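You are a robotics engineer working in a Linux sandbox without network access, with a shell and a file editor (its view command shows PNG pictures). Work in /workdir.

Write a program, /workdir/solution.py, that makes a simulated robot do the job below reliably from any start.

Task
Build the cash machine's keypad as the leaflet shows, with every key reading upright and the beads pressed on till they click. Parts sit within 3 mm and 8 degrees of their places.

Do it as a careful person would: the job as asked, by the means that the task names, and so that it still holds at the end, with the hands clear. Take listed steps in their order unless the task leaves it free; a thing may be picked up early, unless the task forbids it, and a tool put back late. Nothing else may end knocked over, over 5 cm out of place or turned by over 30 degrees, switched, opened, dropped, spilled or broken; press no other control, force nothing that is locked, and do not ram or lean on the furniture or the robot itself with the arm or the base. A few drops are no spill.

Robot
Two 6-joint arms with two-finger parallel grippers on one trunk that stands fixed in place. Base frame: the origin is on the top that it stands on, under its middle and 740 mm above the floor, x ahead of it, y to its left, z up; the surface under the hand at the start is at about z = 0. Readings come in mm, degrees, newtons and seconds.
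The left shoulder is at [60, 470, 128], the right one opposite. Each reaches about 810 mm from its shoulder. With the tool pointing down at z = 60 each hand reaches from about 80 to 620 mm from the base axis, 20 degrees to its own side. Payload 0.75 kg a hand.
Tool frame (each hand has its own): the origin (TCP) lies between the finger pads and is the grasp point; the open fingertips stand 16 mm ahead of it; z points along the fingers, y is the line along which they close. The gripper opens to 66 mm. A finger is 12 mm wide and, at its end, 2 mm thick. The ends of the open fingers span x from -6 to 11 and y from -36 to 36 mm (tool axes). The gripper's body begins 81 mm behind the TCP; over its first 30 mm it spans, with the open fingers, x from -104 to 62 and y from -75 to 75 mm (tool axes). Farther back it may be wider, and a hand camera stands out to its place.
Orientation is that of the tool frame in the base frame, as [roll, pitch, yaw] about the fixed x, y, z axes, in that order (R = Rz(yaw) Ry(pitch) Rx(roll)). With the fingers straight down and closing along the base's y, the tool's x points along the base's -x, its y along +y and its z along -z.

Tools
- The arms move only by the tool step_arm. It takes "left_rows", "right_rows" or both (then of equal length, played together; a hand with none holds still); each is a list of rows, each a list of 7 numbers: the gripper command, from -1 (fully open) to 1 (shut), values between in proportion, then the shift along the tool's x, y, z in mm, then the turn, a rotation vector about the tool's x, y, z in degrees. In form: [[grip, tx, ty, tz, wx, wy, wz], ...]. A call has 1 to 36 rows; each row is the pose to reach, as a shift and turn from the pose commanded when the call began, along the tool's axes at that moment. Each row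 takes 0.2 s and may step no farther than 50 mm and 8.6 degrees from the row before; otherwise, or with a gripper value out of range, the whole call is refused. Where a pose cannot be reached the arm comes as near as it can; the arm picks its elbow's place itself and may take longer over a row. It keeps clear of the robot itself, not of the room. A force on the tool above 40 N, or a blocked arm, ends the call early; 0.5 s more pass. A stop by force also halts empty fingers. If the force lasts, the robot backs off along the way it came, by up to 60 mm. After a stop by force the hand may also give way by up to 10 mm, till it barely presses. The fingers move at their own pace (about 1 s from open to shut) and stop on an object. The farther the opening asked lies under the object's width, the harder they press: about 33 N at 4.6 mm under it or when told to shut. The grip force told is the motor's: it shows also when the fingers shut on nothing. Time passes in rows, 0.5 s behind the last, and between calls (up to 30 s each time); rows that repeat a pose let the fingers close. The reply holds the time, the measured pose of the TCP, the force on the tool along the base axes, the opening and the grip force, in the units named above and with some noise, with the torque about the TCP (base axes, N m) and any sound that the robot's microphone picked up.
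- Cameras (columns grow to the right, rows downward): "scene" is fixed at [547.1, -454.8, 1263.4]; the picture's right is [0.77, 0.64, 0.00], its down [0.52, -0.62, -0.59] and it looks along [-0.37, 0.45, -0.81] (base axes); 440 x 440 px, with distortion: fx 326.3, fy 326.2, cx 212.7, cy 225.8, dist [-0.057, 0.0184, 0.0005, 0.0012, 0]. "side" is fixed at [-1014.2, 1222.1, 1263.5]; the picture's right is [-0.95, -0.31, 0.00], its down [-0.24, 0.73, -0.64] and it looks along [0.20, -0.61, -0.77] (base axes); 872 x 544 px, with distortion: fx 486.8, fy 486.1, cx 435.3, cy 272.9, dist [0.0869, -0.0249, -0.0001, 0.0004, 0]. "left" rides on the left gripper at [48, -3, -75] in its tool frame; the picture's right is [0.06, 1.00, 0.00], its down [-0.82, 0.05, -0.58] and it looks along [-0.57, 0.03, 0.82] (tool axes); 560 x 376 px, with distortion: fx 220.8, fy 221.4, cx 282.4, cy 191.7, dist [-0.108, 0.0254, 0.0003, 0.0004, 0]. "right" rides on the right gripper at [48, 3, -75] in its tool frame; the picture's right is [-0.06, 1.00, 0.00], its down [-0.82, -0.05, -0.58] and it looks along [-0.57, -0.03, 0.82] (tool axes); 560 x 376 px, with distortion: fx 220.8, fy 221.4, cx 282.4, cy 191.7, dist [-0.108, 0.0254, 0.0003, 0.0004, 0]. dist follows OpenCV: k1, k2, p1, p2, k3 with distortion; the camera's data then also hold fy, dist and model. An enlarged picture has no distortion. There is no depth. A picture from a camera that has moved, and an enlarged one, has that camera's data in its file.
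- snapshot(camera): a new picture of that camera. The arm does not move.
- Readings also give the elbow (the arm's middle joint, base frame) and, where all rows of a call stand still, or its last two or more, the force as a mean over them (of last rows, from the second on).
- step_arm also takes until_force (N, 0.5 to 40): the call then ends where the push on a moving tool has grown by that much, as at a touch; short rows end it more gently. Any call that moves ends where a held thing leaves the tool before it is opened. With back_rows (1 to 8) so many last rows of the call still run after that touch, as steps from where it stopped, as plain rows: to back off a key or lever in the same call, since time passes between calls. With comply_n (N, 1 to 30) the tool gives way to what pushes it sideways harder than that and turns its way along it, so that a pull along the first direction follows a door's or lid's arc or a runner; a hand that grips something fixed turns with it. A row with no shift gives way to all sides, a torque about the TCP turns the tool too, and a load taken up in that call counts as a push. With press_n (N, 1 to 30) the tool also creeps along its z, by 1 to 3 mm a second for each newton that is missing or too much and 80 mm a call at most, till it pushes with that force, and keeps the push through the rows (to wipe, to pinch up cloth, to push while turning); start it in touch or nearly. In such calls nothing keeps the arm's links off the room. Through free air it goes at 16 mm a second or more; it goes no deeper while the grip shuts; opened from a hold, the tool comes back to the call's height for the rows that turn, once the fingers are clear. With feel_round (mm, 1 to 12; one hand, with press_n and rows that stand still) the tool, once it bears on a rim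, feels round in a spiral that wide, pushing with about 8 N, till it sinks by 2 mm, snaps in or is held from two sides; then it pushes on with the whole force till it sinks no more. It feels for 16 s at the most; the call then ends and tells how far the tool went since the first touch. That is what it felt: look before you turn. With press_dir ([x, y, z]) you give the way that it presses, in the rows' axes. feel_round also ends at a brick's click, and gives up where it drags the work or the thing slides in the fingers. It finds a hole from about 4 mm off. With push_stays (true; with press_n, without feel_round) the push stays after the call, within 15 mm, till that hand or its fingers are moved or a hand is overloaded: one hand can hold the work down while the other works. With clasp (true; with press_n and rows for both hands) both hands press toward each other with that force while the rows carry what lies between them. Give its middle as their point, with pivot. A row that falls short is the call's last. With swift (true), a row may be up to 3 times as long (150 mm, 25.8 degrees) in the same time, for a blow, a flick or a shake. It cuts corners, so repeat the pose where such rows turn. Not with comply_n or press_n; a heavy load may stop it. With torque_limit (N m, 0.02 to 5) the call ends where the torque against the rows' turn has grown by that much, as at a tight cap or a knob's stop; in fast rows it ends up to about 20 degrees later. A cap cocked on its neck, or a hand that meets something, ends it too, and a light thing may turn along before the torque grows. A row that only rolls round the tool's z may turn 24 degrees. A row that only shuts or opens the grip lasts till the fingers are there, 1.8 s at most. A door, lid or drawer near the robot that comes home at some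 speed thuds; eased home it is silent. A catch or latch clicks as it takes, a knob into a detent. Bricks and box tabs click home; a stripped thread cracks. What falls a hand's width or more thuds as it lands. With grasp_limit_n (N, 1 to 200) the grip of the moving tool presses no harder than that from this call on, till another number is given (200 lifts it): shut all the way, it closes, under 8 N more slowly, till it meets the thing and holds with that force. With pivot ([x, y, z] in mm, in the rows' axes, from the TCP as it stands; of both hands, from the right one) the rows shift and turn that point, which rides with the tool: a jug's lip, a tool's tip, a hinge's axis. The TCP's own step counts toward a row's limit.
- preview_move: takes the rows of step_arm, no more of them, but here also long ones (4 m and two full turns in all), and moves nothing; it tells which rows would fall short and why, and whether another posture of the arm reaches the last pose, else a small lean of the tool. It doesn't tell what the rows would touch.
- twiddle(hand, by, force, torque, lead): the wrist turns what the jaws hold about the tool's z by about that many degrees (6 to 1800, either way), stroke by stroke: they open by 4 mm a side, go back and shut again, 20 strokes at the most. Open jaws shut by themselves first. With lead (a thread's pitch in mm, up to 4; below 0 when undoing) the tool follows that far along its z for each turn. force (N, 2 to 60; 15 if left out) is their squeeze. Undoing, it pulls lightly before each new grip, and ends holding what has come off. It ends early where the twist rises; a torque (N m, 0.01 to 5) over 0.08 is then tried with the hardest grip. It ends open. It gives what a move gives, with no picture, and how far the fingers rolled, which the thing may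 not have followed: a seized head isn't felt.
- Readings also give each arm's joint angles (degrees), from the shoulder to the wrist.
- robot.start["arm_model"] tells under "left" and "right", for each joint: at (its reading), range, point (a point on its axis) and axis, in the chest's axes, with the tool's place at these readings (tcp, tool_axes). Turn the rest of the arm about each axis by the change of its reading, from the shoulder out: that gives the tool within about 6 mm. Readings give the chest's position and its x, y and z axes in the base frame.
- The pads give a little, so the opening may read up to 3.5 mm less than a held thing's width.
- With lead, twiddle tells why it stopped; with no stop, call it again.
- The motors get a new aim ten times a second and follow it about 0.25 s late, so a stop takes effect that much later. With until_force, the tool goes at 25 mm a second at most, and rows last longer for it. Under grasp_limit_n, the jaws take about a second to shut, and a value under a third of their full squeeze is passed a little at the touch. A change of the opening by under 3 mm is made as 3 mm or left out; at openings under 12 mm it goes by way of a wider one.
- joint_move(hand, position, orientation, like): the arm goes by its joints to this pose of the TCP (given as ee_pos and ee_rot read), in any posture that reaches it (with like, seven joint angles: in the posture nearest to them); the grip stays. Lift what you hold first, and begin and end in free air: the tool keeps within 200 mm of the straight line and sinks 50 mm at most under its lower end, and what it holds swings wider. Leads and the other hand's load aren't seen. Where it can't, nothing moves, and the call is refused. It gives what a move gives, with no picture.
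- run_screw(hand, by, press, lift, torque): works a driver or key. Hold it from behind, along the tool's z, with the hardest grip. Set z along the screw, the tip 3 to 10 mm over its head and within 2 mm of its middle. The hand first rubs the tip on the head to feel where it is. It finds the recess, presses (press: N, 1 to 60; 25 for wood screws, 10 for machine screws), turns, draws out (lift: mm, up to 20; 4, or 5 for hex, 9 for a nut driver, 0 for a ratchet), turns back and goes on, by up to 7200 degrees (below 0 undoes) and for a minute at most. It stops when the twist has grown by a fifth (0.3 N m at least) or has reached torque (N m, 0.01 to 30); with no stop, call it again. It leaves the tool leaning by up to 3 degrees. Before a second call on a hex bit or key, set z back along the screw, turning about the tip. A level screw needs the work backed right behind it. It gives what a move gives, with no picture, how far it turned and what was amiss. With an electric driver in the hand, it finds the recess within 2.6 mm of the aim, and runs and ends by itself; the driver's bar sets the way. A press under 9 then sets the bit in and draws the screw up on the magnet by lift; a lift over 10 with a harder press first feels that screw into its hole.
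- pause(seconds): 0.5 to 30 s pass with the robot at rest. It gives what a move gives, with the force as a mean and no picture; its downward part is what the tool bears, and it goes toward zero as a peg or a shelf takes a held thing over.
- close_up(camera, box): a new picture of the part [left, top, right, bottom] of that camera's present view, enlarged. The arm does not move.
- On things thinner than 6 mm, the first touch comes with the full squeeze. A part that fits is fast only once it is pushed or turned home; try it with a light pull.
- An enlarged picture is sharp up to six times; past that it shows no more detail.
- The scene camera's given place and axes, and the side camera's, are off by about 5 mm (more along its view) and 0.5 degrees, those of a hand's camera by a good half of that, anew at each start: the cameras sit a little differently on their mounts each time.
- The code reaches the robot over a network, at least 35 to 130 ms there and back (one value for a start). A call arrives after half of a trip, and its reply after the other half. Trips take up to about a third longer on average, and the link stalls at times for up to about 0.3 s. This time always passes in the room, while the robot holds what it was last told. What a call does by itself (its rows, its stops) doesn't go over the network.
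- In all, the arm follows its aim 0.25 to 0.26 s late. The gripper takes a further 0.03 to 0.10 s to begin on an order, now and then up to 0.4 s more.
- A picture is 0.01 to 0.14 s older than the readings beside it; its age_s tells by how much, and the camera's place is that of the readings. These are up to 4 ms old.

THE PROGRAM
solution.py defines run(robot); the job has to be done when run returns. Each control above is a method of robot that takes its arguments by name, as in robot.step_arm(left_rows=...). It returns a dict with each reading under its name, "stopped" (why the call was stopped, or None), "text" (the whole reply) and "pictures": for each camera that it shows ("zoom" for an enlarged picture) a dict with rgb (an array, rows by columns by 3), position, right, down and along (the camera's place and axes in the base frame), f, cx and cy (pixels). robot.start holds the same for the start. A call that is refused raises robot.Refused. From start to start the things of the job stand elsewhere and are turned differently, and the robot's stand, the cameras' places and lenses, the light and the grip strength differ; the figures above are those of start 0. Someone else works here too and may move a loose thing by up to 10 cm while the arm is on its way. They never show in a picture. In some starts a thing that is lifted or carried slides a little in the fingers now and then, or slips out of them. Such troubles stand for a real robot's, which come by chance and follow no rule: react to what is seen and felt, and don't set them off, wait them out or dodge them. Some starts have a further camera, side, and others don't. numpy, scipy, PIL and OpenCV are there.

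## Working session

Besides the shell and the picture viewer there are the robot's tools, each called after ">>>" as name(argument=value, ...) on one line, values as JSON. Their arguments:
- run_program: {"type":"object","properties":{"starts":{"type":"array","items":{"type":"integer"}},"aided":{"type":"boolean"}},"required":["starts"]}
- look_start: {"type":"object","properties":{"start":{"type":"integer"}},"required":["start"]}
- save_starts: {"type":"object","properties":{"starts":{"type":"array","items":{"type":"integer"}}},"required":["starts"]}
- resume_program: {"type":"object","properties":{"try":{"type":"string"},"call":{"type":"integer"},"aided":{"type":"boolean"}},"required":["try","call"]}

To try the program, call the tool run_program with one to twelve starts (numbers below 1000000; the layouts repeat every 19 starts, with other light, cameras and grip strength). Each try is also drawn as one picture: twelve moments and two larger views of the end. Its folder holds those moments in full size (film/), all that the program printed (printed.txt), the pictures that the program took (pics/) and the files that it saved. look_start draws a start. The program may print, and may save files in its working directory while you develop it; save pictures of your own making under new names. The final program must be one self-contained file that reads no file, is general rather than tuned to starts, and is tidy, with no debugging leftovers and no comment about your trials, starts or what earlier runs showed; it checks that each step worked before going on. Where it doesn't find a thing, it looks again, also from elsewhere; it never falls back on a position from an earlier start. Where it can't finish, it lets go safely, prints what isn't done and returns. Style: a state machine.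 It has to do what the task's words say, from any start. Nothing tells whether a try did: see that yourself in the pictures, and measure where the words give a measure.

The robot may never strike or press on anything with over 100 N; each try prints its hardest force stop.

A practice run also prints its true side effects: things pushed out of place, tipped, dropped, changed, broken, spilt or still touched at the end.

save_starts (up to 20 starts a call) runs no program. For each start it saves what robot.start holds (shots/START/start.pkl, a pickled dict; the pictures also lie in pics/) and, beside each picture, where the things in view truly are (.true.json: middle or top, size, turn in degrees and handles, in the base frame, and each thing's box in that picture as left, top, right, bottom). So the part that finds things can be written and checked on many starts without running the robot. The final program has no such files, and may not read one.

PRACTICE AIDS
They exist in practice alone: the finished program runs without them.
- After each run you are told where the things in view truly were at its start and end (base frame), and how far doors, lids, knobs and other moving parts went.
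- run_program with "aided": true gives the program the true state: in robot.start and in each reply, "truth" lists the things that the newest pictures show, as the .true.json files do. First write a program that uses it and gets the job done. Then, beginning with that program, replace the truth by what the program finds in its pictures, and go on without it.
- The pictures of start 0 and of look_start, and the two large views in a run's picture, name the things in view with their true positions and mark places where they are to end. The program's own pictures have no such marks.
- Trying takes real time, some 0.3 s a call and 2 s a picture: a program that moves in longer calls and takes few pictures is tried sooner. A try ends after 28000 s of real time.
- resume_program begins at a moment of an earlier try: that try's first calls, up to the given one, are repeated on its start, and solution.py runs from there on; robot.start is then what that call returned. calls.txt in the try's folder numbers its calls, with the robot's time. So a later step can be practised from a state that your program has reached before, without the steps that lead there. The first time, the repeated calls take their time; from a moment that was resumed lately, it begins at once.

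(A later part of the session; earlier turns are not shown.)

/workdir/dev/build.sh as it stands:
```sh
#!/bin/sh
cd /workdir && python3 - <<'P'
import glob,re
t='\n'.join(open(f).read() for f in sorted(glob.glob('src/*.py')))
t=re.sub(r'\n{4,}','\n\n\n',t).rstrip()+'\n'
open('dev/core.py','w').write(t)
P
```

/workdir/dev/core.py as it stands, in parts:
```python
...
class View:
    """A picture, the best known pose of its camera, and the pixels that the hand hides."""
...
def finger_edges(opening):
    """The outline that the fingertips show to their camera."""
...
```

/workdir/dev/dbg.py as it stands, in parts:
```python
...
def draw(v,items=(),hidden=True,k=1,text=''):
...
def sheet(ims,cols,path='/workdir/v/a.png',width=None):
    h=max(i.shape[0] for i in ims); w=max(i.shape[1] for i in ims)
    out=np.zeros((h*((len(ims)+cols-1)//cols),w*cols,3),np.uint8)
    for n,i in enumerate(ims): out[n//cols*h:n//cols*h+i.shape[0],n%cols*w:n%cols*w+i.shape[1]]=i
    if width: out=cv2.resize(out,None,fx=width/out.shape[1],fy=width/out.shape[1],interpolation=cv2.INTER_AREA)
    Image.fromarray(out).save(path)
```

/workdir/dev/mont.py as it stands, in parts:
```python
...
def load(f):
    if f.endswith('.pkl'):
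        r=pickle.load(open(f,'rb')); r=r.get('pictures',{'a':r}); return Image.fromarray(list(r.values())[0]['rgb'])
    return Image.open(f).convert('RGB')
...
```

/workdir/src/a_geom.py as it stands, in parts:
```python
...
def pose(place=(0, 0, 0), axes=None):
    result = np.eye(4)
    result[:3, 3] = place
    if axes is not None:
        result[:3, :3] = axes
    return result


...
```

```bash
cd /workdir; cat src/a_geom.py src/b_kin.py src/c_view.py
```

```text
"""Builds the cardboard keypad: switch, stick, frame, beads and keys, in the leaflet's order."""
import itertools
import math
from dataclasses import dataclass, field

import cv2
import numpy as np
from scipy.ndimage import gaussian_filter1d
from scipy.spatial.transform import Rotation

# ---------------------------------------------------------------- geometry (mm, degrees)

X, Y, Z = np.eye(3)


def turn(vector):
    """Rotation matrix of a rotation vector in degrees."""
    return cv2.Rodrigues(np.radians(np.asarray(vector, float)))[0]


def turn_of(matrix):
    """Rotation vector, in degrees, of a rotation matrix or a pose."""
    return Rotation.from_matrix(matrix[:3, :3]).as_rotvec(degrees=True)


def pose(place=(0, 0, 0), axes=None):
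    result = np.eye(4)
    result[:3, 3] = place
    if axes is not None:
        result[:3, :3] = axes
    return result


def flat(x, y, z, yaw=0.0):
    return pose((x, y, z), turn(Z * yaw))


def inverse(frame):
    return pose(-frame[:3, :3].T @ frame[:3, 3], frame[:3, :3].T)


def apply(frame, points):
    return np.asarray(points, float) @ frame[:3, :3].T + frame[:3, 3]


def nudged(frame, step):
    """The pose turned about its own origin by step[:3] and shifted by step[3:], in outer axes."""
    return pose(frame[:3, 3] + step[3:], turn(step[:3]) @ frame[:3, :3])


def step_to(goal, start):
    """The step for which nudged(start, step) is goal."""
    return np.r_[turn_of(goal[:3, :3] @ start[:3, :3].T), goal[:3, 3] - start[:3, 3]]


def shifted(frame, offset):
    return pose(frame[:3, 3] + offset, frame[:3, :3])


def norm(vector):
    return float(np.linalg.norm(vector))


def unit(vector):
    return vector / (np.linalg.norm(vector, axis=-1, keepdims=True) + 1e-12)


def angle(a, b):
    return math.degrees(math.acos(max(-1.0, min(1.0, float(unit(a) @ unit(b))))))


def yaw_of(frame):
    return math.degrees(math.atan2(frame[1, 0] - frame[0, 1], frame[0, 0] + frame[1, 1]))


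def wrap(value, period=360.0):
    return (value + period / 2) % period - period / 2


# ---------------------------------------------------------------- arm kinematics

SHOULDER = {"left": np.array([60.0, 470, 128]), "right": np.array([60.0, -470, 128])}
UPPER_ARM = np.array([60.0, 0, 300])
FOREARM = 300.0
HAND = 199.7
REACH = 597.0
JOINT_LOW = np.array([-120.0, -80, 5, -100, 12, -171])
JOINT_HIGH = np.array([120.0, 66, 165, 100, 122, 171])
WAIST_LIMIT = 75.0
DOWN = np.diag([-1.0, 1, -1])
FLANGE = turn(Y * -90) @ DOWN


def links(side, q):
    """Axis and a point on it for each joint, and the tool's pose."""
    waist = turn(Z * q[0])
    elbow = SHOULDER[side] + waist @ turn(Y * q[1]) @ UPPER_ARM
    forearm = waist @ turn(Y * (q[1] + q[2] - 90))
    wrist = elbow + forearm[:, 0] * FOREARM
    rolled = forearm @ turn(X * q[3])
    axes = rolled @ turn(Y * q[4]) @ turn(X * q[5]) @ FLANGE
    joints = [(Z, SHOULDER[side]), (waist[:, 1], SHOULDER[side]), (waist[:, 1], elbow),
              (forearm[:, 0], wrist), (rolled[:, 1], wrist), (axes[:, 2], wrist)]
    return joints, pose(wrist + HAND * axes[:, 2], axes)


def tool_at(side, q):
    return links(side, q)[1]


def joints_for(side, tool):
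    """Elbow-up joint angles for a tool pose, and how far the wrist is from the shoulder."""
    wrist = tool[:3, 3] - HAND * tool[:3, 2] - SHOULDER[side]
    upper, stretch = norm(UPPER_ARM), norm(wrist)
    span = min(max(stretch, 20.0), upper + FOREARM - 1e-3)
    rise = math.degrees(math.atan2(wrist[2], math.hypot(wrist[0], wrist[1])))
    at_shoulder = math.degrees(math.acos((upper ** 2 + span ** 2 - FOREARM ** 2) / (2 * upper * span)))
    at_wrist = math.degrees(math.acos((FOREARM ** 2 + span ** 2 - upper ** 2) / (2 * FOREARM * span)))
    q0 = math.degrees(math.atan2(wrist[1], wrist[0]))
    q1 = 90 - rise - at_shoulder - math.degrees(math.atan2(UPPER_ARM[0], UPPER_ARM[2]))
    q2 = at_wrist - rise + 90 - q1
    m = (turn(Z * q0) @ turn(Y * (q1 + q2 - 90))).T @ tool[:3, :3] @ FLANGE.T
    wrist_angles = math.atan2(m[1, 0], -m[2, 0]), math.acos(max(-1.0, min(1.0, m[0, 0]))), math.atan2(m[0, 1], m[0, 2])
    return np.r_[q0, q1, q2, np.degrees(wrist_angles)], stretch


# ---------------------------------------------------------------- pictures

MAT_TOP = 8.0
GRID = 10.0


def camera_pose(picture):
    u, _, vt = np.linalg.svd(np.stack([picture["right"], picture["down"], picture["along"]], 1))
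    return pose(picture["position"], u @ vt)


def blur(image, sigma):
    return cv2.GaussianBlur(image, (0, 0), sigma)


def disc(radius):
    size = 2 * max(1, int(round(radius))) + 1
    return cv2.getStructuringElement(cv2.MORPH_ELLIPSE, (size, size))


def morph(mask, operation, radius):
    return cv2.morphologyEx(mask.astype(np.uint8), operation, disc(radius)) > 0


def lookup(image, uv, outside=0.0):
    """Bilinear samples of an image at pixel positions of any shape."""
    points = np.asarray(uv, np.float32).reshape(-1, 2)
    count = len(points)
    padded = np.zeros((count // 512 + 1, 512, 2), np.float32)
    padded.reshape(-1, 2)[:count] = points
    values = cv2.remap(image, padded, None, cv2.INTER_LINEAR, borderValue=(outside,) * 4)
    return values.reshape(-1, *image.shape[2:])[:count].reshape(*np.shape(uv)[:-1], *image.shape[2:])


class View:
    """A picture, the best known pose of its camera, and the pixels that the hand hides."""

    def __init__(self, picture, camera):
        self.rgb = picture["rgb"].astype(np.float32)
        self.shape = self.rgb.shape[:2]
        self.focal = np.array([picture["f"], picture.get("fy", picture["f"])])
        self.centre = np.array([picture["cx"], picture["cy"]]) - 0.5
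        self.lens = np.array(picture.get("dist", np.zeros(5)), float)
        self.camera = camera
        self.hidden = np.zeros(self.shape, bool)
        self._cache = {}

    @property
    def eye(self):
        return self.camera[:3, 3]

    def local(self, points):
        return (np.asarray(points, float) - self.eye) @ self.camera[:3, :3]

    def project(self, points):
        local = self.local(points)
        xy = local[..., :2] / np.maximum(local[..., 2:], 1e-3)
        if self.lens.any():
            k1, k2, p1, p2, _ = self.lens
            x, y = np.moveaxis(np.clip(xy, -4, 4), -1, 0)
            r2 = x * x + y * y
            bend = 1 + k1 * r2 + k2 * r2 * r2
            xy = np.stack([x * bend + 2 * p1 * x * y + p2 * (r2 + 2 * x * x),
                           y * bend + p1 * (r2 + 2 * y * y) + 2 * p2 * x * y], -1)
        return xy * self.focal + self.centre

    def rays(self, uv):
        """Camera-frame rays, with z = 1, through pixels."""
        uv = np.asarray(uv, float)
        matrix = np.array([[self.focal[0], 0, self.centre[0]], [0, self.focal[1], self.centre[1]], [0, 0, 1]])
        xy = cv2.undistortPointsIter(uv.reshape(-1, 1, 2), matrix, self.lens, None, None, (3, 20, 1e-6))
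        return np.concatenate([xy.reshape(uv.shape), np.ones(uv.shape[:-1] + (1,))], -1)

    def on_level(self, uv, height):
        """Where the rays through pixels meet a level plane."""
        rays = self.rays(uv) @ self.camera[:3, :3].T
        return self.eye + rays * ((height - self.eye[2]) / np.minimum(rays[..., 2:], -1e-3))

    def scale(self, point):
        """Pixels per millimetre at a point."""
        return self.focal[0] / max(self.local(point)[2], 20.0)

    def free(self, uv, border=2):
        """Whether pixels lie in the picture and are not hidden."""
        inside = (uv >= border).all(-1) & (uv < np.array(self.shape[::-1]) - 1 - border).all(-1)
        column, row = np.moveaxis(np.where(inside[..., None], uv + 0.5, 0).astype(int), -1, 0)
        return inside & ~self.hidden[row, column]

    def cover(self, *hulls):
        """Mask of the pixels that convex bodies cover."""
        mask = np.zeros(self.shape, np.uint8)
        for points in hulls:
            local = self.local(points)
            points = points[local[:, 2] > 0.3 * np.linalg.norm(local, axis=1)]
            if len(points) > 2:
                uv = np.clip(self.project(points), -4000, 4000)
                cv2.fillConvexPoly(mask, cv2.convexHull(np.round(uv).astype(np.int32)), 1)
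        return mask > 0

    def _cached(self, name, make):
        if name not in self._cache:
            self._cache[name] = make()
        return self._cache[name]

    @property
    def log(self):
        return self._cached("log", lambda: np.log(self.rgb + 6))

    @property
    def grey(self):
        return self._cached("grey", lambda: self.log @ np.float32([0.4, 0.45, 0.15]))

    @property
    def colours(self):
        return self._cached("colours", lambda: Colours(self.rgb))


class Colours:
    """Masks of the colours on the bench, from the red and blue shares of each pixel."""

    def __init__(self, rgb):
        smooth = blur(rgb, 0.9)
        logs = np.log(smooth + 3)
        red, blue = logs[..., 0] - logs[..., 1], logs[..., 2] - logs[..., 1]
        self.light = smooth.max(-1)
        self.warmth = red - blue
        self.mat = (red < -0.15) & (blue < -0.08) & (blue > -0.6) & (self.warmth < 0.25)
        self.lime = (red < 0.0) & (blue < -0.7)
        self.red = (red > 0.6) & (blue > -0.5 * red - 0.15)
        self.orange = (red > 0.45) & (blue < -0.5 * red - 0.3) & ~self.red
        self.yellow = (red > 0.1) & (red < 0.48) & (blue < -0.76)
        self.warm = (self.warmth > np.where(self.light > 250, 0.27, 0.42)) & ~self.mat
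        self.grey = (np.abs(self.warmth - 0.1) < 0.24) & (red > -0.15)


def grid_pose(view):
    """Camera pose that makes the mat's ruling square, its covariance, and where the heavy lines are."""
    mat = morph(view.colours.mat & ~view.hidden, cv2.MORPH_ERODE, 2)
    if mat.sum() < 2500:
        return None
    light, weight = np.log(view.rgb.sum(2) + 10), mat.astype(np.float32)
    sigma = float(np.clip(view.focal[0] * 2 / max(view.eye[2], 60), 1.5, 6))
    relief = np.clip(light - blur(light * weight, sigma) / (blur(weight, sigma) + 1e-4), -0.12, 0.3)
    rows, columns = np.nonzero(mat)
    chosen = np.random.default_rng(0).permutation(len(rows))[:30000]
    rows, columns = rows[chosen], columns[chosen]
    rays, relief = view.rays(np.c_[columns, rows]), relief[rows, columns]
    camera = view.camera
    for absolute in (False,) * 4 + (True,) * 3:
        world = rays @ camera[:3, :3].T
        sink = np.maximum(-world[:, 2], 1e-3)
        depth = (camera[2, 3] - MAT_TOP) / sink
        sharp = depth / view.focal[0] * np.linalg.norm(world, axis=1) / sink < 2.6
        if sharp.sum() < 1500:
            return None
        spots = (camera[:2, 3] + world[:, :2] * depth[:, None])[sharp]
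        design, misses, trust = _grid_equations(camera, spots, relief[sharp], absolute)
        if len(misses) < 100:
            return None
        weights = trust ** 2
        for spread in (2.0, 1.0, 0.5, 0.3, 0.3):
            normal = design.T @ (design * weights[:, None]) + np.diag([0.3] * 3 + [1e-3, 1e-3, 1e-2])
            step = np.linalg.solve(normal, design.T @ (weights * misses))
            left = misses - design @ step
            weights = trust ** 2 / (1 + (left / spread) ** 2) ** 2
        camera = nudged(camera, step)
    if np.mean(np.abs(left) < 0.5) < 0.75:
        return None
    heavy = []
    for values in spots.T:
        line = np.round(values / GRID)
        near = np.abs(values - GRID * line) < 1
        index = line[near].astype(int) % 5
        strength = np.bincount(index, relief[sharp][near], 5) / (np.bincount(index, None, 5) + 20)
        second, best = np.sort(strength)[-2:]
        heavy.append(GRID * np.argmax(strength) if second < 0.85 * best else None)
    return camera, 70 * np.linalg.inv(normal), heavy


def _grid_equations(camera, spots, relief, absolute):
    """Linear equations for a camera step from the local phase of the ruling in 5 mm cells."""
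    cells = ((spots - spots.min(0)) / 5).astype(int)
    shape = cells.max(0) + 1
    index = cells[:, 0] * shape[1] + cells[:, 1]

    def gather(values):
        sums = np.bincount(index, values, shape.prod()).reshape(shape)
        return cv2.GaussianBlur(sums, (0, 0), 1.5, borderType=cv2.BORDER_CONSTANT)

    wave = 2 * np.pi / GRID
    count = gather(np.ones(len(relief))) + 1e-6
    noise = np.sqrt(gather(relief ** 2) / 28 + 1e-9)
    arm = np.stack([gather(spots[:, 0]) / count, gather(spots[:, 1]) / count, np.full(shape, MAT_TOP)], -1)
    arm -= camera[:3, 3]
    motion = np.stack([np.radians(np.cross(axis, arm)) for axis in np.eye(3)]
                      + [np.broadcast_to(axis, arm.shape) for axis in np.eye(3)], -1)
    equations = []
    for axis in range(2):
        phasor = gather(relief * np.cos(wave * spots[:, axis])) + 1j * gather(relief * np.sin(wave * spots[:, axis]))
        clear = np.minimum(np.abs(phasor) / noise, 8) * (count > 5)
        slope = motion[..., axis, :] - motion[..., 2, :] * arm[..., axis, None] / arm[..., 2:]
        if absolute:
            use = clear > 2.5
            mean = np.angle((phasor / np.abs(phasor + 1e-12) * clear ** 2)[use].sum())
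            equations.append((slope[use], -(np.angle(phasor * np.exp(-1j * mean))[use] + mean) / wave, clear[use]))
            continue
        for a, b in ((np.s_[2:, :], np.s_[:-2, :]), (np.s_[:, 2:], np.s_[:, :-2])):
            both = np.minimum(clear[a], clear[b])
            use = both > 2.5
            equations.append(((slope[a] - slope[b])[use], -np.angle(phasor[a] * phasor[b].conj())[use] / wave, both[use]))
    return [np.concatenate(column) for column in zip(*equations)]
```

```bash
cd /workdir; cat src/d_arm.py src/e_edges.py dev/dbg.py dev/exp1.py
```

```text
# ---------------------------------------------------------------- the hand's shape (tool frame)

TIP = 16.0
FULL_OPENING = 66.0


def finger_section(back):
    """Half width, inner face and outer face of a finger, so far behind its tip."""
    return np.minimum(5.5 + 0.38 * back, 29), 0.1 * back, 2 + 0.45 * back


def box_points(low, high, spacing):
    """Points on the faces of a box."""
    ticks = [np.linspace(a, b, int((b - a) / spacing) + 2) for a, b in zip(low, high)]
    points = np.stack(np.meshgrid(*ticks), -1).reshape(-1, 3)
    return points[((points == low) | (points == high)).any(1)]


def finger_points(opening, backs):
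    points = []
    for back in backs:
        half, inner, outer = finger_section(back)
        points += [(x, sign * (opening / 2 + y), TIP - back) for x in np.linspace(-half, half, 5)
                   for y in (inner, (inner + outer) / 2, outer) for sign in (-1, 1)]
    return np.array(points)


HAND_BODY = np.concatenate([
    box_points((-28, -80, -105), (28, 80, -72), 18), box_points((28, -24, -100), (62, 24, -62), 18),
    box_points((-108, -24, -135), (-55, 24, -90), 18), box_points((-35, -40, -230), (35, 40, -105), 40)])


def finger_mask(view, mount, opening, margin=1.5):
    """Pixels of a hand camera that its own fingers hide."""
    height, width = view.shape
    pixels = np.stack(np.meshgrid(np.arange(1.5, width, 4), np.arange(1.5, height, 4)), -1)
    rays = (view.rays(pixels) @ mount[:3, :3].T).astype(np.float32)
    slopes = rays[..., :2] / np.maximum(rays[..., 2:], 0.02)
    mask = np.zeros(pixels.shape[:2], bool)
    for back in np.r_[-margin, 0:20:1.0, 20:88:2.0]:
        half, inner, outer = finger_section(max(back, 0))
        x, y = np.moveaxis(mount[:2, 3] + slopes * (TIP - back - mount[2, 3]), -1, 0)
        across = np.abs(y) - opening / 2
        mask |= (np.abs(x) < half + margin) & (across > inner - margin) & (across < outer + margin + 3 * max(back - 44, 0))
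    return cv2.resize(mask.astype(np.uint8), (width, height), interpolation=cv2.INTER_NEAREST) > 0


# ---------------------------------------------------------------- arms

class Calibration:
    """Kalman filter for how far a tool truly is from its reading; smooth in the arm's posture."""

    SPREAD = np.array([3.0] * 6 + [6.0] * 3 + [3.0] * 3 + [4.0] * 3 + [0.4] * 3 + [0.2] * 2 + [2.0] * 2 + [0.7] * 4)
    LOCAL = np.array([0.08, 0.08, 0.08, 0.5, 0.5, 0.5])

    def __init__(self, side):
        self.side = side
        self.state = np.zeros(len(self.SPREAD) + 6)
        self.covariance = np.diag(np.r_[self.SPREAD, self.LOCAL] ** 2)
        self.last = np.zeros(6)

    def _terms(self, reading):
        """Effect of each error source on the tool, the posture, and how much of the last local error holds."""
        q = joints_for(self.side, reading)[0]
        joints, tool = links(self.side, q)
        place, axes = tool[:3, 3], tool[:3, :3]
        shoulder, elbow, wrist = joints[1][1], joints[2][1], joints[3][1]
        spin_axes = np.array([axis for axis, _ in joints] + list(axes.T) + [X, Y])
        pivots = np.array([point for _, point in joints] + [place] * 3 + [shoulder] * 2)
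        spins = np.c_[spin_axes, np.radians(np.cross(spin_axes, place - pivots))]
        ways = np.concatenate([np.eye(3), axes.T, turn(Z * q[0]).T, unit(np.array([elbow - shoulder, wrist - elbow]))])
        slides = np.c_[np.zeros_like(ways), ways]
        load = (np.cross(0.6 * place + 0.4 * wrist - pivots[1:5], -Z) * spin_axes[1:5]).sum(1) / 300
        kept = math.exp(-norm((q - self.last) * [1, 1, 1, 1, 1, 0.4]) / 40)
        return np.concatenate([spins[:6], slides[:9], spins[6:], slides[9:], spins[1:5] * load[:, None]]).T, q, kept

    def error(self, reading):
        terms, _, kept = self._terms(reading)
        return terms @ self.state[:-6] + kept * self.state[-6:]

    def true(self, reading):
        return nudged(reading, self.error(reading))

    def reading_for(self, tool, rounds=3):
        reading = tool
        for _ in range(rounds):
            reading = nudged(tool, -self.error(reading))
        return reading

    def doubt(self, reading):
        """Covariance of true(reading)."""
        terms, _, kept = self._terms(reading)
        design = np.c_[terms, kept * np.eye(6)]
        return design @ self.covariance @ design.T + np.diag(self.LOCAL ** 2 * (1 - kept ** 2))

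    def learn(self, reading, tool, covariance):
        terms, self.last, kept = self._terms(reading)
        fade = np.r_[np.ones(len(self.SPREAD)), np.full(6, kept)]
        self.state *= fade
        self.covariance *= np.outer(fade, fade)
        self.covariance[-6:, -6:] += np.diag(self.LOCAL ** 2 * (1 - kept ** 2) + (0.2 * self.LOCAL) ** 2)
        design = np.c_[terms, np.eye(6)]
        gain = self.covariance @ design.T @ np.linalg.inv(design @ self.covariance @ design.T + covariance)
        self.state += gain @ (step_to(tool, reading) - design @ self.state)
        self.covariance -= gain @ design @ self.covariance
        self.covariance = (self.covariance + self.covariance.T) / 2


def moved_covariance(covariance, offset):
    """Covariance of a pose step, taken about a point so far from the one it was given for."""
    change = np.eye(6)
    change[3:, :3] = np.radians(np.cross(np.eye(3), offset)).T
    return change @ covariance @ change.T


class Interrupted(Exception):
    """A move was cut short."""


class Arm:
    """One arm with its gripper and camera. Poses are true ones unless they are called readings."""

    def __init__(self, robot, side):
        self.robot, self.side = robot, side
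        self.sign = 1 if side == "left" else -1
        self.calibration = Calibration(side)
        self.note(robot.start)
        self.aim = self.q.copy()
        self.grip = -1.0
        self.given_mount = self.mount = inverse(self.reading) @ camera_pose(robot.start["pictures"][side])
        self.lens = View(robot.start["pictures"][side], np.eye(4))

    def note(self, reply):
        axes = Rotation.from_euler("xyz", reply[self.side + "_ee_rot"], degrees=True).as_matrix()
        self.reading = pose(reply[self.side + "_ee_pos"], axes)
        self.q = joints_for(self.side, self.reading)[0]
        self.opening = reply[self.side + "_gripper_width"]
        self.force = np.array(reply[self.side + "_ft_force"])
        self.text = reply["text"]

    @property
    def tool(self):
        return self.calibration.true(self.reading)

    def joints(self, tool, rounds=3):
        return joints_for(self.side, self.calibration.reading_for(tool, rounds))

    def room(self, q, stretch):
        """Degrees (or the like) that a posture keeps from the arm's limits; negative beyond them."""
        return min((q - JOINT_LOW).min(), (JOINT_HIGH - q).min(), WAIST_LIMIT + self.sign * q[0], (REACH - stretch) / 3)

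    def send(self, aims, **options):
        """Plays joint aims as rows. Returns whether they were cut short."""
        for first in range(0, len(aims), 20):
            chunk = aims[first:first + 20]
            origin = inverse(tool_at(self.side, self.aim))
            steps = [origin @ tool_at(self.side, q) for q in chunk]
            rows = [[float(value) for value in (self.grip, *step[:3, 3], *turn_of(step))] for step in steps]
            reply = self.robot.step_arm(**{self.side + "_rows": rows}, **options)
            self.note(reply)
            self.aim = chunk[-1].copy()
            if reply["stopped"] or "out of reach" in self.text:
                self.aim = self.q.copy()
                return True
        return False

    def with_lead(self, path):
        """Aims that run ahead of a joint path by the play that friction gives each joint."""
        play = np.array([0.13, 0.0, 0.3, 0.12, 0.2, 0.13])
        side, previous, aims = np.zeros(6), self.q, []
        for q in path:
            play[1] = 0.55 + 0.01 * max(q[1], 0)
            side = np.clip(side + (q - previous) / [0.05, 0.06, 0.07, 0.12, 0.12, 0.2], -1, 1)
            aims.append(q + play * side)
            previous = q
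        return aims

    def paced(self, path, speed):
        """A joint path from the present posture, resampled into rows that start and end gently."""
        path = np.array([self.q, *path])
        tools = [tool_at(self.side, q) for q in path]
        steps = np.array([step_to(b, a) for a, b in zip(tools, tools[1:])])
        rows = np.maximum(np.linalg.norm(steps[:, 3:], axis=1) / speed, np.linalg.norm(steps[:, :3], axis=1) / 5.8)
        marks = np.r_[0, np.cumsum(rows + 1e-6)]
        pace = np.ones(int(marks[-1]) + 2)
        pace[[0, -1]] = 0.5
        ticks = np.cumsum(pace) / pace.sum() * marks[-1]
        return list(np.array([np.interp(ticks, marks, column) for column in path.T]).T)

    def follow(self, path, speed):
        """Runs a joint path through free air and ends with every joint slack in its play."""
        aims = self.with_lead(self.paced(path, speed))
        if self.send(self.bridged(aims + [aims[-1], path[-1]])):
            raise Interrupted(self.text)
        self.aim += 0.5 * (self.q - self.aim)

    def bridged(self, aims):
        """The aims, led in from the present one if that lies far off, as after a push."""
        gap = step_to(tool_at(self.side, aims[0]), tool_at(self.side, self.aim))
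        count = int(max(norm(gap[3:]) / 40, norm(gap[:3]) / 7)) + 1
        return [self.aim + (aims[0] - self.aim) * k / count for k in range(1, count)] + aims

    def line(self, goal):
        """Joint path of a straight move."""
        start, end = self.reading, self.calibration.reading_for(goal)
        step = step_to(end, start)
        count = int(max(norm(step[3:]) / 10, norm(step[:3]) / 5)) + 1
        return [joints_for(self.side, nudged(start, step * k / count))[0] for k in range(1, count + 1)]

    def slide(self, goal, speed=10.0):
        self.follow(self.line(goal), speed)

    def settle(self, goal, sideways=0.6, height=1.2, tries=4, speed=6.0):
        """Repeats short moves until the fingertips are at the goal; returns whether they are."""
        for attempt in range(tries + 1):
            miss = step_to(goal @ pose(Z * TIP), self.tool @ pose(Z * TIP))
            if norm(miss[3:5]) < sideways and abs(miss[5]) < height and norm(miss[:3]) < 0.8:
                return True
            if attempt < tries:
                self.slide(goal, speed)
        return False

    def set_opening(self, opening, **options):
        self.grip = float(np.clip(1 - 2 * opening / FULL_OPENING, -1, 1))
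        self.send([self.aim, self.aim], **options)

    def picture(self, around=None, radius=0.0):
        """A picture of the hand's camera; enlarged to a ball of that radius if a point is given."""
        if around is None:
            picture = self.robot.snapshot(camera=self.side)["pictures"][self.side]
        else:
            self.lens.camera = self.tool @ self.mount
            height, width = self.lens.shape
            half = float(np.clip(radius * self.lens.scale(around), height / 12, height / 2 - 1))
            half = np.array([half * width / height, half])
            middle = np.clip(self.lens.project(around), half, np.array([width, height]) - half)
            box = [int(round(value)) for value in (*(middle - half), *(middle + half))]
            picture = self.robot.close_up(camera=self.side, box=box)["pictures"]["zoom"]
        self.reading = camera_pose(picture) @ inverse(self.given_mount)
        self.q = joints_for(self.side, self.reading)[0]
        view = View(picture, self.tool @ self.mount)
        view.hidden = finger_mask(view, self.mount, self.opening)
        return view


# ---------------------------------------------------------------- fitting a pose to edges

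LINE, FALL, RISE, STEP = range(4)


@dataclass
class Edges:
    """Points on curves of a body, with the direction across each curve and what is seen there:
    a dark LINE, a FALL or RISE of brightness in that direction, or any STEP of colour."""
    points: np.ndarray
    across: np.ndarray
    along: np.ndarray
    look: np.ndarray

    def __add__(self, other):
        return Edges(*(np.concatenate(pair) for pair in zip(vars(self).values(), vars(other).values())))

    def __getitem__(self, chosen):
        return Edges(*(values[chosen] for values in vars(self).values()))


def segment(start, end, across, look, spacing=2.0):
    start, end = np.array(start, float), np.array(end, float)
    count = max(2, int(norm(end - start) / spacing))
    points = start + (end - start) * ((np.arange(count) + 0.5) / count)[:, None]
    return Edges(points, np.tile(across, (count, 1)).astype(float), np.tile(unit(end - start), (count, 1)),
                 np.full(count, look))


def rectangle(middle, half, look, corner=0.0, spacing=2.0):
    """The straight sides of a level rectangle; across points outward."""
    sides = []
    for out, way, depth, length in ((X, Y, *half), (-X, Y, *half), (Y, X, *half[::-1]), (-Y, X, *half[::-1])):
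        centre = np.array(middle, float) + out * depth
        sides.append(segment(centre - way * (length - corner), centre + way * (length - corner), out, look, spacing))
    return sum(sides[1:], sides[0])


def circle(middle, radius, look, count=20):
    turns = np.arange(count) * 2 * np.pi / count
    out = np.c_[np.cos(turns), np.sin(turns), np.zeros(count)]
    return Edges(middle + out * radius, out, np.cross(Z, out), np.full(count, look))


def find_edges(view, frame, edges, reach):
    """Searches across each edge point. Returns rows of equations for a step of the pose (right side in mm),
    which points found an edge, and which were in sight."""
    points = apply(frame, edges.points)
    uv = view.project(points)
    moves = np.stack([view.project(points + 0.5 * axis) - uv for axis in np.eye(3)], 1) * 2
    along = np.einsum("ni,nij->nj", edges.along @ frame[:3, :3].T, moves)
    across = np.einsum("ni,nij->nj", edges.across @ frame[:3, :3].T, moves)
    normal = unit(np.c_[-along[:, 1], along[:, 0]])
    normal *= np.where((normal * across).sum(1) < 0, -1, 1)[:, None]
    scale = view.focal[0] / np.maximum(view.local(points)[:, 2], 20)
    typical = float(np.median(scale))
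    sigma = max(0.9, 0.22 * typical)
    pad = int(6 * sigma) + 1
    span = int(2 * max(reach * typical, 2.0))
    offsets = np.arange(-span - pad, span + pad + 1) / 2
    samples = (uv[:, None, None] + normal[:, None, None] * offsets[None, None, :, None]
               + along[:, None, None] * np.linspace(-0.8, 0.8, 5)[None, :, None, None])
    in_sight = view.free(samples[:, 2, [pad // 2, span + pad, -pad // 2]]).all(1)
    profile = lookup(view.log, samples).mean(1)
    slope = gaussian_filter1d(profile, 2 * sigma, axis=1, order=1) * 5 * sigma
    grey = np.float32([0.4, 0.45, 0.15])
    trough = gaussian_filter1d(profile @ grey, 2 * sigma, axis=1, order=2) * 10 * sigma ** 2
    tint = np.linalg.norm(slope - slope.mean(-1, keepdims=True), axis=-1)
    responses = np.stack([trough, -slope @ grey, slope @ grey, np.hypot(slope @ grey, 3 * tint)])
    response = responses[edges.look, np.arange(len(uv)), pad - 1:len(offsets) - pad + 1]
    offsets = offsets[pad:-pad]
    middle = response[:, 1:-1]
    peaks = (middle >= response[:, :-2]) & (middle > response[:, 2:])
    merit = np.where(peaks, np.minimum(middle, 0.5 + 0.2 * middle), 0) * np.exp(-(2 * offsets / span) ** 2)
    best, row = merit.argmax(1), np.arange(len(uv))
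    before, top, after = (response[row, best + k] for k in range(3))
    miss = (offsets[best] + 0.25 * np.clip((after - before) / (2 * top - before - after + 1e-9), -1, 1)) / scale
    found = in_sight & (merit[row, best] > 0.02) & (top > np.where(edges.look == LINE, 0.08, 0.05))
    shift = np.einsum("nij,nj->ni", moves, normal) / scale[:, None]
    return np.c_[np.radians(np.cross(points - frame[:3, 3], shift)), shift], miss, found, in_sight


@dataclass
class Fit:
    pose: np.ndarray
    support: float
    seen: float
    covariance: np.ndarray = None


def fit_edges(views, frame, edges_of, prior, reaches, anchor=None):
    """Moves a pose until its edges lie on those of the pictures. edges_of(view, pose) gives the visible
    edges; prior is the covariance (or the spreads) of the pose about the anchor, or about where it starts."""
    anchor = frame if anchor is None else anchor
    stiffness = np.linalg.inv(prior) if np.ndim(prior) == 2 else np.diag(1 / np.square(np.array(prior, float)))
    for reach in reaches:
        parts = [find_edges(view, frame, edges_of(view, frame), reach) for view in views]
        design, miss, found, in_sight = (np.concatenate(column) for column in zip(*parts))
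        pull, step = stiffness @ step_to(anchor, frame), np.zeros(6)
        grain = max(0.15, 0.35 / min(view.scale(frame[:3, 3]) for view in views))
        for spread in np.geomspace(reach, max(reach / 5, grain), 5):
            weights = found / (1 + ((miss - design @ step) / spread) ** 2) ** 2 / max(grain, reach / 8) ** 2
            normal = design.T @ (design * weights[:, None]) + stiffness
            step = np.linalg.solve(normal, design.T @ (weights * miss) + pull)
        frame = nudged(frame, step)
    agreeing = found & (np.abs(miss - design @ step) < 2.5 * grain)
    return Fit(frame, agreeing.sum() / max(in_sight.sum(), 1), in_sight.mean(), np.linalg.inv(normal))


def finger_edges(opening):
    """The outline that the fingertips show to their camera."""
    edges = []
    for sign in (-1, 1):
        def corner(back, x_sign, outer):
            section = finger_section(back)
            return x_sign * section[0], sign * (opening / 2 + section[2 if outer else 1]), TIP - back
        edges += [segment(corner(0, -0.8, False), corner(0, 0.8, False), -sign * Y, RISE, 1.0),
                  segment(corner(1, -1, False), corner(16, -1, False), -sign * Y, RISE, 1.5),
                  segment(corner(1, 1, True), corner(16, 1, True), X, RISE, 1.5)]
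    return sum(edges[1:], edges[0])

from core import *
import pickle,glob,time,json,os,sys
from PIL import Image
np.set_printoptions(suppress=True,precision=2,linewidth=200)
def draw(v,items=(),hidden=True,k=1,text=''):
    im=v.rgb.copy()
    if hidden: im[v.hidden]=im[v.hidden]*0.6+np.array([0,0,90])
    im=cv2.resize(im.astype(np.uint8),None,fx=k,fy=k,interpolation=cv2.INTER_CUBIC)
    for P,c in items:
        for u in (v.project(P)+.5)*k-.5:
            if np.abs(u).max()<4000: cv2.circle(im,(int(u[0]*16),int(u[1]*16)),int(16*1.2),c,-1,cv2.LINE_AA,4)
    for i,t in enumerate(text.split('\n')):
        cv2.putText(im,t,(3,18+20*i),0,0.6,(0,0,0),4); cv2.putText(im,t,(3,18+20*i),0,0.6,(255,255,0),1)
    return im
def sheet(ims,cols,path='/workdir/v/a.png',width=None):
    h=max(i.shape[0] for i in ims); w=max(i.shape[1] for i in ims)
    out=np.zeros((h*((len(ims)+cols-1)//cols),w*cols,3),np.uint8)
    for n,i in enumerate(ims): out[n//cols*h:n//cols*h+i.shape[0],n%cols*w:n%cols*w+i.shape[1]]=i
    if width: out=cv2.resize(out,None,fx=width/out.shape[1],fy=width/out.shape[1],interpolation=cv2.INTER_AREA)
    Image.fromarray(out).save(path)
import os,sys,pickle,re
exec(open('/workdir/src/a_geom.py').read()+open('/workdir/src/b_kin.py').read())
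def rd(r,h): return pose(r[h+'_ee_pos'],Rotation.from_euler('xyz',r[h+'_ee_rot'],degrees=True).as_matrix())
class A:
    def __init__(s,robot,h):
        s.robot,s.h=robot,h; s.r=robot.start; s.T=rd(s.r,h); s.q=joints_for(h,s.T)[0]; s.cmd=s.q.copy(); s.g=-1; s.s=np.zeros(6)
    def rows(s,path):
        o=inverse(tool_at(s.h,s.cmd))
        return [[float(v) for v in (s.g,*(o@tool_at(s.h,q))[:3,3],*turn_of(o@tool_at(s.h,q)))] for q in path]
    def send(s,path,**kw):
        for i in range(0,len(path),20):
            s.r=s.robot.step_arm(**{s.h+'_rows':s.rows(path[i:i+20])},**kw); s.cmd=path[i:i+20][-1].copy()
        s.T=rd(s.r,s.h); s.q=joints_for(s.h,s.T)[0]
    def gj(s,T,hold=1):
        q1=joints_for(s.h,T)[0]; n=2
        while True:
            P=[s.cmd+(q1-s.cmd)*(lambda t:t*t*(3-2*t))(i/n) for i in range(n+1)]; Ts=[tool_at(s.h,q) for q in P]
            if all(norm(step_to(a,b)[3:])<45 and norm(step_to(a,b)[:3])<8.2 for a,b in zip(Ts,Ts[1:])): break
            n+=1
        s.send(P[1:]+[q1]*hold)
    def play(s): 
        reach=norm(s.T[:2,3]-SHOULDER[s.h][:2])
        return np.array([.14,.25+reach*.001,.32,.13,.2,.14])
    def fine(s,T,k=0.85,n=2):
        e=step_to(T,s.T); e[:3]=np.where(np.abs(e[:3])<0.35,0,e[:3])
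        dq=joints_for(s.h,nudged(s.T,e))[0]-s.q
        lever=np.array([8,8,6,3.5,3.5,0.5]); act=np.abs(dq)*lever>0.12
        s1=np.where(act,np.sign(dq),s.s); pl=s.play()*k
        c0=s.cmd+pl*(s1-s.s); s.s=s1
        s.send([c0+dq*act*(i+1)/n for i in range(n)])
def run(robot):
    sys.stdout=open('log.txt','w'); np.set_printoptions(suppress=True,precision=2,linewidth=200)
    start=int(os.getcwd().split('start')[-1]); rng=np.random.default_rng(start)
    arms={h:A(robot,h) for h in('left','right')}
    for h,sg in(('left',1),('right',-1)): arms[h].gj(pose((250,sg*430,220),DOWN))
    data=[]
    if start in(0,1):
        h='left' if start else 'right'; a=arms[h]; sg=1 if start else -1
        for k in range(500):
            v=rng.normal(size=2)*18; v*=min(1,40/norm(v)); R=turn([*v,0])@turn(Z*rng.uniform(-180,180))@DOWN
            z=rng.choice([20,20,60,130]); az=np.radians(rng.uniform(-20,85))*sg; d=np.array([np.cos(az),np.sin(az),0])
            Ts=[pose(d*r+Z*z,R) for r in np.arange(290,29,-10)]
            qs=[joints_for(h,T) for T in Ts]
            good=[(st<597 and (q>JOINT_LOW).all() and (q<JOINT_HIGH).all()) for q,st in qs]
            if sum(good)<12 or np.abs(np.diff([q[5] for q,_ in qs])).max()>90: continue
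            qs=[q for (q,_),g in zip(qs,good) if g]
            path=[a.cmd+(qs[0]-a.cmd)*t for t in(.25,.5,.75)]+qs
            try: t=robot.preview_move(**{h+'_rows':a.rows(path)})['text']
            except robot.Refused as e: print('refused',e); continue
            data.append((h,path,t))
            if k<30: print(t)
    else:
        h='right'; a=arms[h]
        for c in ((330,-100,110),(260,-230,110),(330,20,110)):
            a.gj(pose(np.add(c,(0,0,50)),DOWN)); q=a.q.copy(); a.gj(pose(c,DOWN)); a.s=np.sign(a.q-q)*(np.abs(a.q-q)>.5)
            print('arrive',a.T[:3,3]-c,a.cmd-a.q)
            for t in (0.5,0.5,0.5,2,5): r=robot.pause(seconds=t); print('pause',r[h+'_ee_pos'],r[h+'_ee_rot'],r[h+'_joint angles'],r[h+'_ft_force'])
            for k in range(3): a.send([a.cmd]*5); print('still',a.r[h+'_ee_pos'],a.r[h+'_ee_rot'],a.r[h+'_ft_force'])
            for g in (0,0.3,0,-1): a.g=g; a.send([a.cmd]*5); print('grip',a.r[h+'_ee_pos'],a.r[h+'_ee_rot'],a.r[h+'_ft_force'])
            for k in range(14):
                T=pose(np.add(c,rng.uniform(-1,1,3)*(4 if k%2 else 1.5)),turn(rng.uniform(-1,1,3)*(k%3==0))@DOWN); out=[]
                for it in range(5):
                    a.fine(T,k=(0.85 if start==2 else 0.6)); e=step_to(T,a.T); out.append(e[3:]); data.append((a.cmd.copy(),a.T.copy(),T,a.r[h+'_joint angles']))
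                print(*out,e[:3])
        a.gj(pose((250,-430,220),DOWN))
        for h,sg in(('left',1),('right',-1)):
            a=arms[h]
            for k,(c,R) in enumerate((((380,sg*430,200),turn(Z*-60*sg)@turn(Y*-30)@DOWN),((300,sg*200,200),turn(Y*-25)@DOWN))):
                a.gj(pose(c,R),hold=2); pickle.dump(robot.snapshot(camera=h),open(f'leaf_{h}{k}.pkl','wb'))
            a.gj(pose((250,sg*430,220),DOWN))
    pickle.dump(data,open('data.pkl','wb')); sys.stdout.flush()
```

```bash
cd /workdir; ls runs/006_start2 runs/007_start15 runs/005_start2 | head -120; cat dev/t9.py; cat dev/exp2.py | head -40
```

```text
runs/005_start2:
calls.txt
film
film.png
n0.pkl
n1.pkl
n10.pkl
n11.pkl
n12.pkl
n13.pkl
n14.pkl
n15.pkl
n2.pkl
n3.pkl
n4.pkl
n5.pkl
n6.pkl
n7.pkl
n8.pkl
n9.pkl
ov0.pkl
ov1.pkl
ov2.pkl
ov3.pkl
ov4.pkl
ov5.pkl
ov6.pkl
ov7.pkl
pics
printed.txt
scene.pkl
solution.py
truth.json
z0.pkl
z0.png
z1.pkl
z1.png
z10.pkl
z10.png
z11.pkl
z11.png
z12.pkl
z12.png
z13.pkl
z13.png
z14.pkl
z14.png
z15.pkl
z15.png
z2.pkl
z2.png
z3.pkl
z3.png
z4.pkl
z4.png
z5.pkl
z5.png
z6.pkl
z6.png
z7.pkl
z7.png
z8.pkl
z8.png
z9.pkl
z9.png

runs/006_start2:
calls.txt
data.pkl
f0.pkl
f1.pkl
f2.pkl
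f3.pkl
f4.pkl
f5.pkl
f6.pkl
film
film.png
g0.pkl
g1.pkl
g2.pkl
g3.pkl
gz0.pkl
gz0.png
gz1.pkl
gz1.png
gz2.pkl
gz2.png
gz3.pkl
gz3.png
log.txt
pics
printed.txt
r0.pkl
r1.pkl
r2.pkl
r3.pkl
solution.py

runs/007_start15:
base0.pkl
base1.pkl
base2.pkl
base3.pkl
base4.pkl
calls.txt
cancel_key298_a.pkl
cancel_key298_b.pkl
film
film.png
frame0.pkl
frame1.pkl
frame2.pkl
log.txt
number_eight_key219_a.pkl
number_five_key327_a.pkl
number_four_key389_a.pkl
number_nine_key451_a.pkl
number_one_key441_a.pkl
number_seven_key201_a.pkl
from exp1 import *
from scipy.optimize import least_squares
np.set_printoptions(suppress=True,precision=1,linewidth=200)
B=pickle.load(open('/tmp/B.pkl','rb'))
T=np.array([b[1] for b in B]); Q=np.array([joints_for(b[0],b[1])[0] for b in B])
far=np.abs(Q[:,0])<75.8
print('waist',np.percentile(np.abs(Q[~far,0]),[0,5,50,95,100]),(~far).sum())
E=np.array([links(b[0],q)[0][2][1] for b,q in zip(B,Q)]); W=T[:,:3,3]-HAND*T[:,:3,2]
def dist(P,z0,c=(0,0)): return np.sqrt((P[...,0]-c[0])**2+(P[...,1]-c[1])**2+np.minimum(P[...,2]-z0,0)**2)
def parts(x):
    z0=x[0]; sp=x[3:].reshape(-1,4)
    P=np.einsum('nij,kj->nki',T[:,:3,:3],sp[:,:3])+T[:,None,:3,3]
    F=W[:,None]+(E-W)[:,None]*np.linspace(0,1,31)[None,:,None]
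    return np.c_[dist(P,z0)-sp[:,3],dist(F,z0).min(1)-x[2]]
x0=np.r_[128,0,165, 0,0,-200,165, -90,0,-110,105, 50,0,-70,100, 0,70,-90,100, 0,-70,-90,100.]
r=least_squares(lambda x:np.r_[parts(x).min(1)[far],(x-x0)*0.03],x0,loss='cauchy',f_scale=3)
x=r.x; print(x[:3],x[3:].reshape(-1,4)); p=parts(x); m=p.min(1)
print(np.percentile(m[far],[1,5,25,50,75,95,99]),np.bincount(p.argmin(1)[far]))
for i in np.argsort(-np.abs(m)*far)[:14]: print(B[i][0],T[i,:3,3],T[i,2,:3]*100,p[i],Q[i])
print(np.percentile(np.linalg.norm(T[far,:2,3],axis=1),[0,1,5,10]))
import xl,vis
def cal(f):
    r,p=xl.lp(f); v=vis.View(p); g=vis.grid_fit(v); v.R,v.p=g['R'],g['p']; g=vis.grid_fit(v); p=g['p'].copy()
    for ax in range(2): p[ax]=v.p0[ax]+(p[ax]-v.p0[ax]-10*g['marks'][ax][0]-(16,-20)[ax]+25)%50-25
    v.R,v.p=g['R'],p; print(g['good'],p-v.p0); return v
def tri(obs):
    A=np.zeros((3,3));b=np.zeros(3)
    for v,uv in obs:
        d=unit(v.R@v.cam_rays(np.array([uv],float))[0]); M=np.eye(3)-np.outer(d,d); A+=M; b+=M@v.p
    return np.linalg.solve(A,b)
l0,l1,r0,r1=[cal(f'../runs/008_start2/leaf_{k}.pkl') for k in('left0','left1','right0','right1')]
print('top left',tri([(l0,(318,311)),(l1,(803-560,319))]),'top right',tri([(r0,(1300-1120,329)),(r1,(249,695-376))]),'foot r',r1.on_plane([[245,509-376]],0),r0.on_plane([[1385-1120,142]],0),l1.on_plane([[566-560,129]],0),'foot l',l0.on_plane([[256,167]],0))
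l0,l1,r0,r1=[cal(f'../runs/008_start3/leaf_{k}.pkl') for k in('left0','left1','right0','right1')]
print('top left',tri([(l0,(883-560,693-376)),(l1,(1342-1120,689-376))]),'top right',tri([(r0,(172,1061-752)),(r1,(799-560,1083-752))]),'foot r',r1.on_plane([[778-560,921-752],[1004-560,895-752]],0),r0.on_plane([[237,874-752]],0),'foot l',l0.on_plane([[827-560,564-376]],0))
from exp1 import *
def run(robot):
    sys.stdout=open('log.txt','w'); np.set_printoptions(suppress=True,precision=2,linewidth=200)
    arms={h:A(robot,h) for h in('left','right')}
    for h,sg in(('left',1),('right',-1)): arms[h].gj(pose((250,sg*430,220),DOWN))
    h='right'; a=arms[h]; a.gj(pose((330,-100,130),DOWN)); robot.pause(seconds=20); a.send([a.cmd])
    for j,step in ((4,.15),(4,.5),(3,.15),(1,.3),(2,.25),(5,.2),(0,.1)):
      for n,hold in ((1,0),(3,2)):
        out=[]
        for k in range(10):
            q0=a.q.copy(); d=np.eye(6)[j]*step*(1 if k<5 else -1)
            a.send([a.cmd+d*(i+1)/n for i in range(n)]+[a.cmd+d]*hold); out.append(a.q-q0)
        out=np.array(out); print(j,step,n,hold,out[:,j],'others rms',np.sqrt((out**2).mean(0)))
    for k in range(8):
        a.g=(0,.2)[k%2]; q0=a.q.copy(); a.send([a.cmd]*2); print('grip',a.q-q0,a.r[h+'_ft_force'],a.r[h+'_wrist_torque'])
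    sys.stdout.flush()
```

```bash
cd /workdir; sh dev/build.sh; cd dev; cat > t1.py <<'E'
from dbg import *
ims=[]
for s in (2,15):
  for i in (0,3,5):
    d=pickle.load(open(f'../runs/006_start{s}/f{i}.pkl','rb'))
    print(d.keys(), d['w'], [ (k,v['rgb'].shape,v['f']) for k,v in d.get('pictures',{}).items()] if 'pictures' in d else '')
E
python3 t1.py
```

```text
dict_keys(['stopped', 'text', '2.55 times; it has an f, cx and cy of its own', 'pictures', 'w', 'r']) 65.5 [('zoom', (375, 560, 3), 563.9)]
dict_keys(['stopped', 'text', '2.55 times; it has an f, cx and cy of its own', 'pictures', 'w', 'r']) 22.6 [('zoom', (375, 560, 3), 563.9)]
dict_keys(['stopped', 'text', '2.55 times; it has an f, cx and cy of its own', 'pictures', 'w', 'r']) 9.4 [('zoom', (375, 560, 3), 563.9)]
dict_keys(['stopped', 'text', '2.55 times; it has an f, cx and cy of its own', 'pictures', 'w', 'r']) 65.6 [('zoom', (375, 560, 3), 563.9)]
dict_keys(['stopped', 'text', '2.55 times; it has an f, cx and cy of its own', 'pictures', 'w', 'r']) 23.5 [('zoom', (375, 560, 3), 563.9)]
dict_keys(['stopped', 'text', '2.55 times; it has an f, cx and cy of its own', 'pictures', 'w', 'r']) 9.0 [('zoom', (375, 560, 3), 563.9)]
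```

```bash
cd /workdir/dev; cat > t1.py <<'E'
from dbg import *
ims=[]
M=pose((48,3,-75),Rotation.from_euler('xyz',(-35.1,0,93.45),degrees=True).as_matrix())
for s in (2,15):
  for i in (0,2,5):
    d=pickle.load(open(f'../runs/006_start{s}/f{i}.pkl','rb'))
    v=View(d['pictures']['zoom'],M)
    e=finger_edges(d['w'])
    ims.append(draw(v,[(e.points,(255,0,0))],text=str(d['w'])))
sheet(ims,3)
E
python3 t1.py
```

```text
(no output)
```

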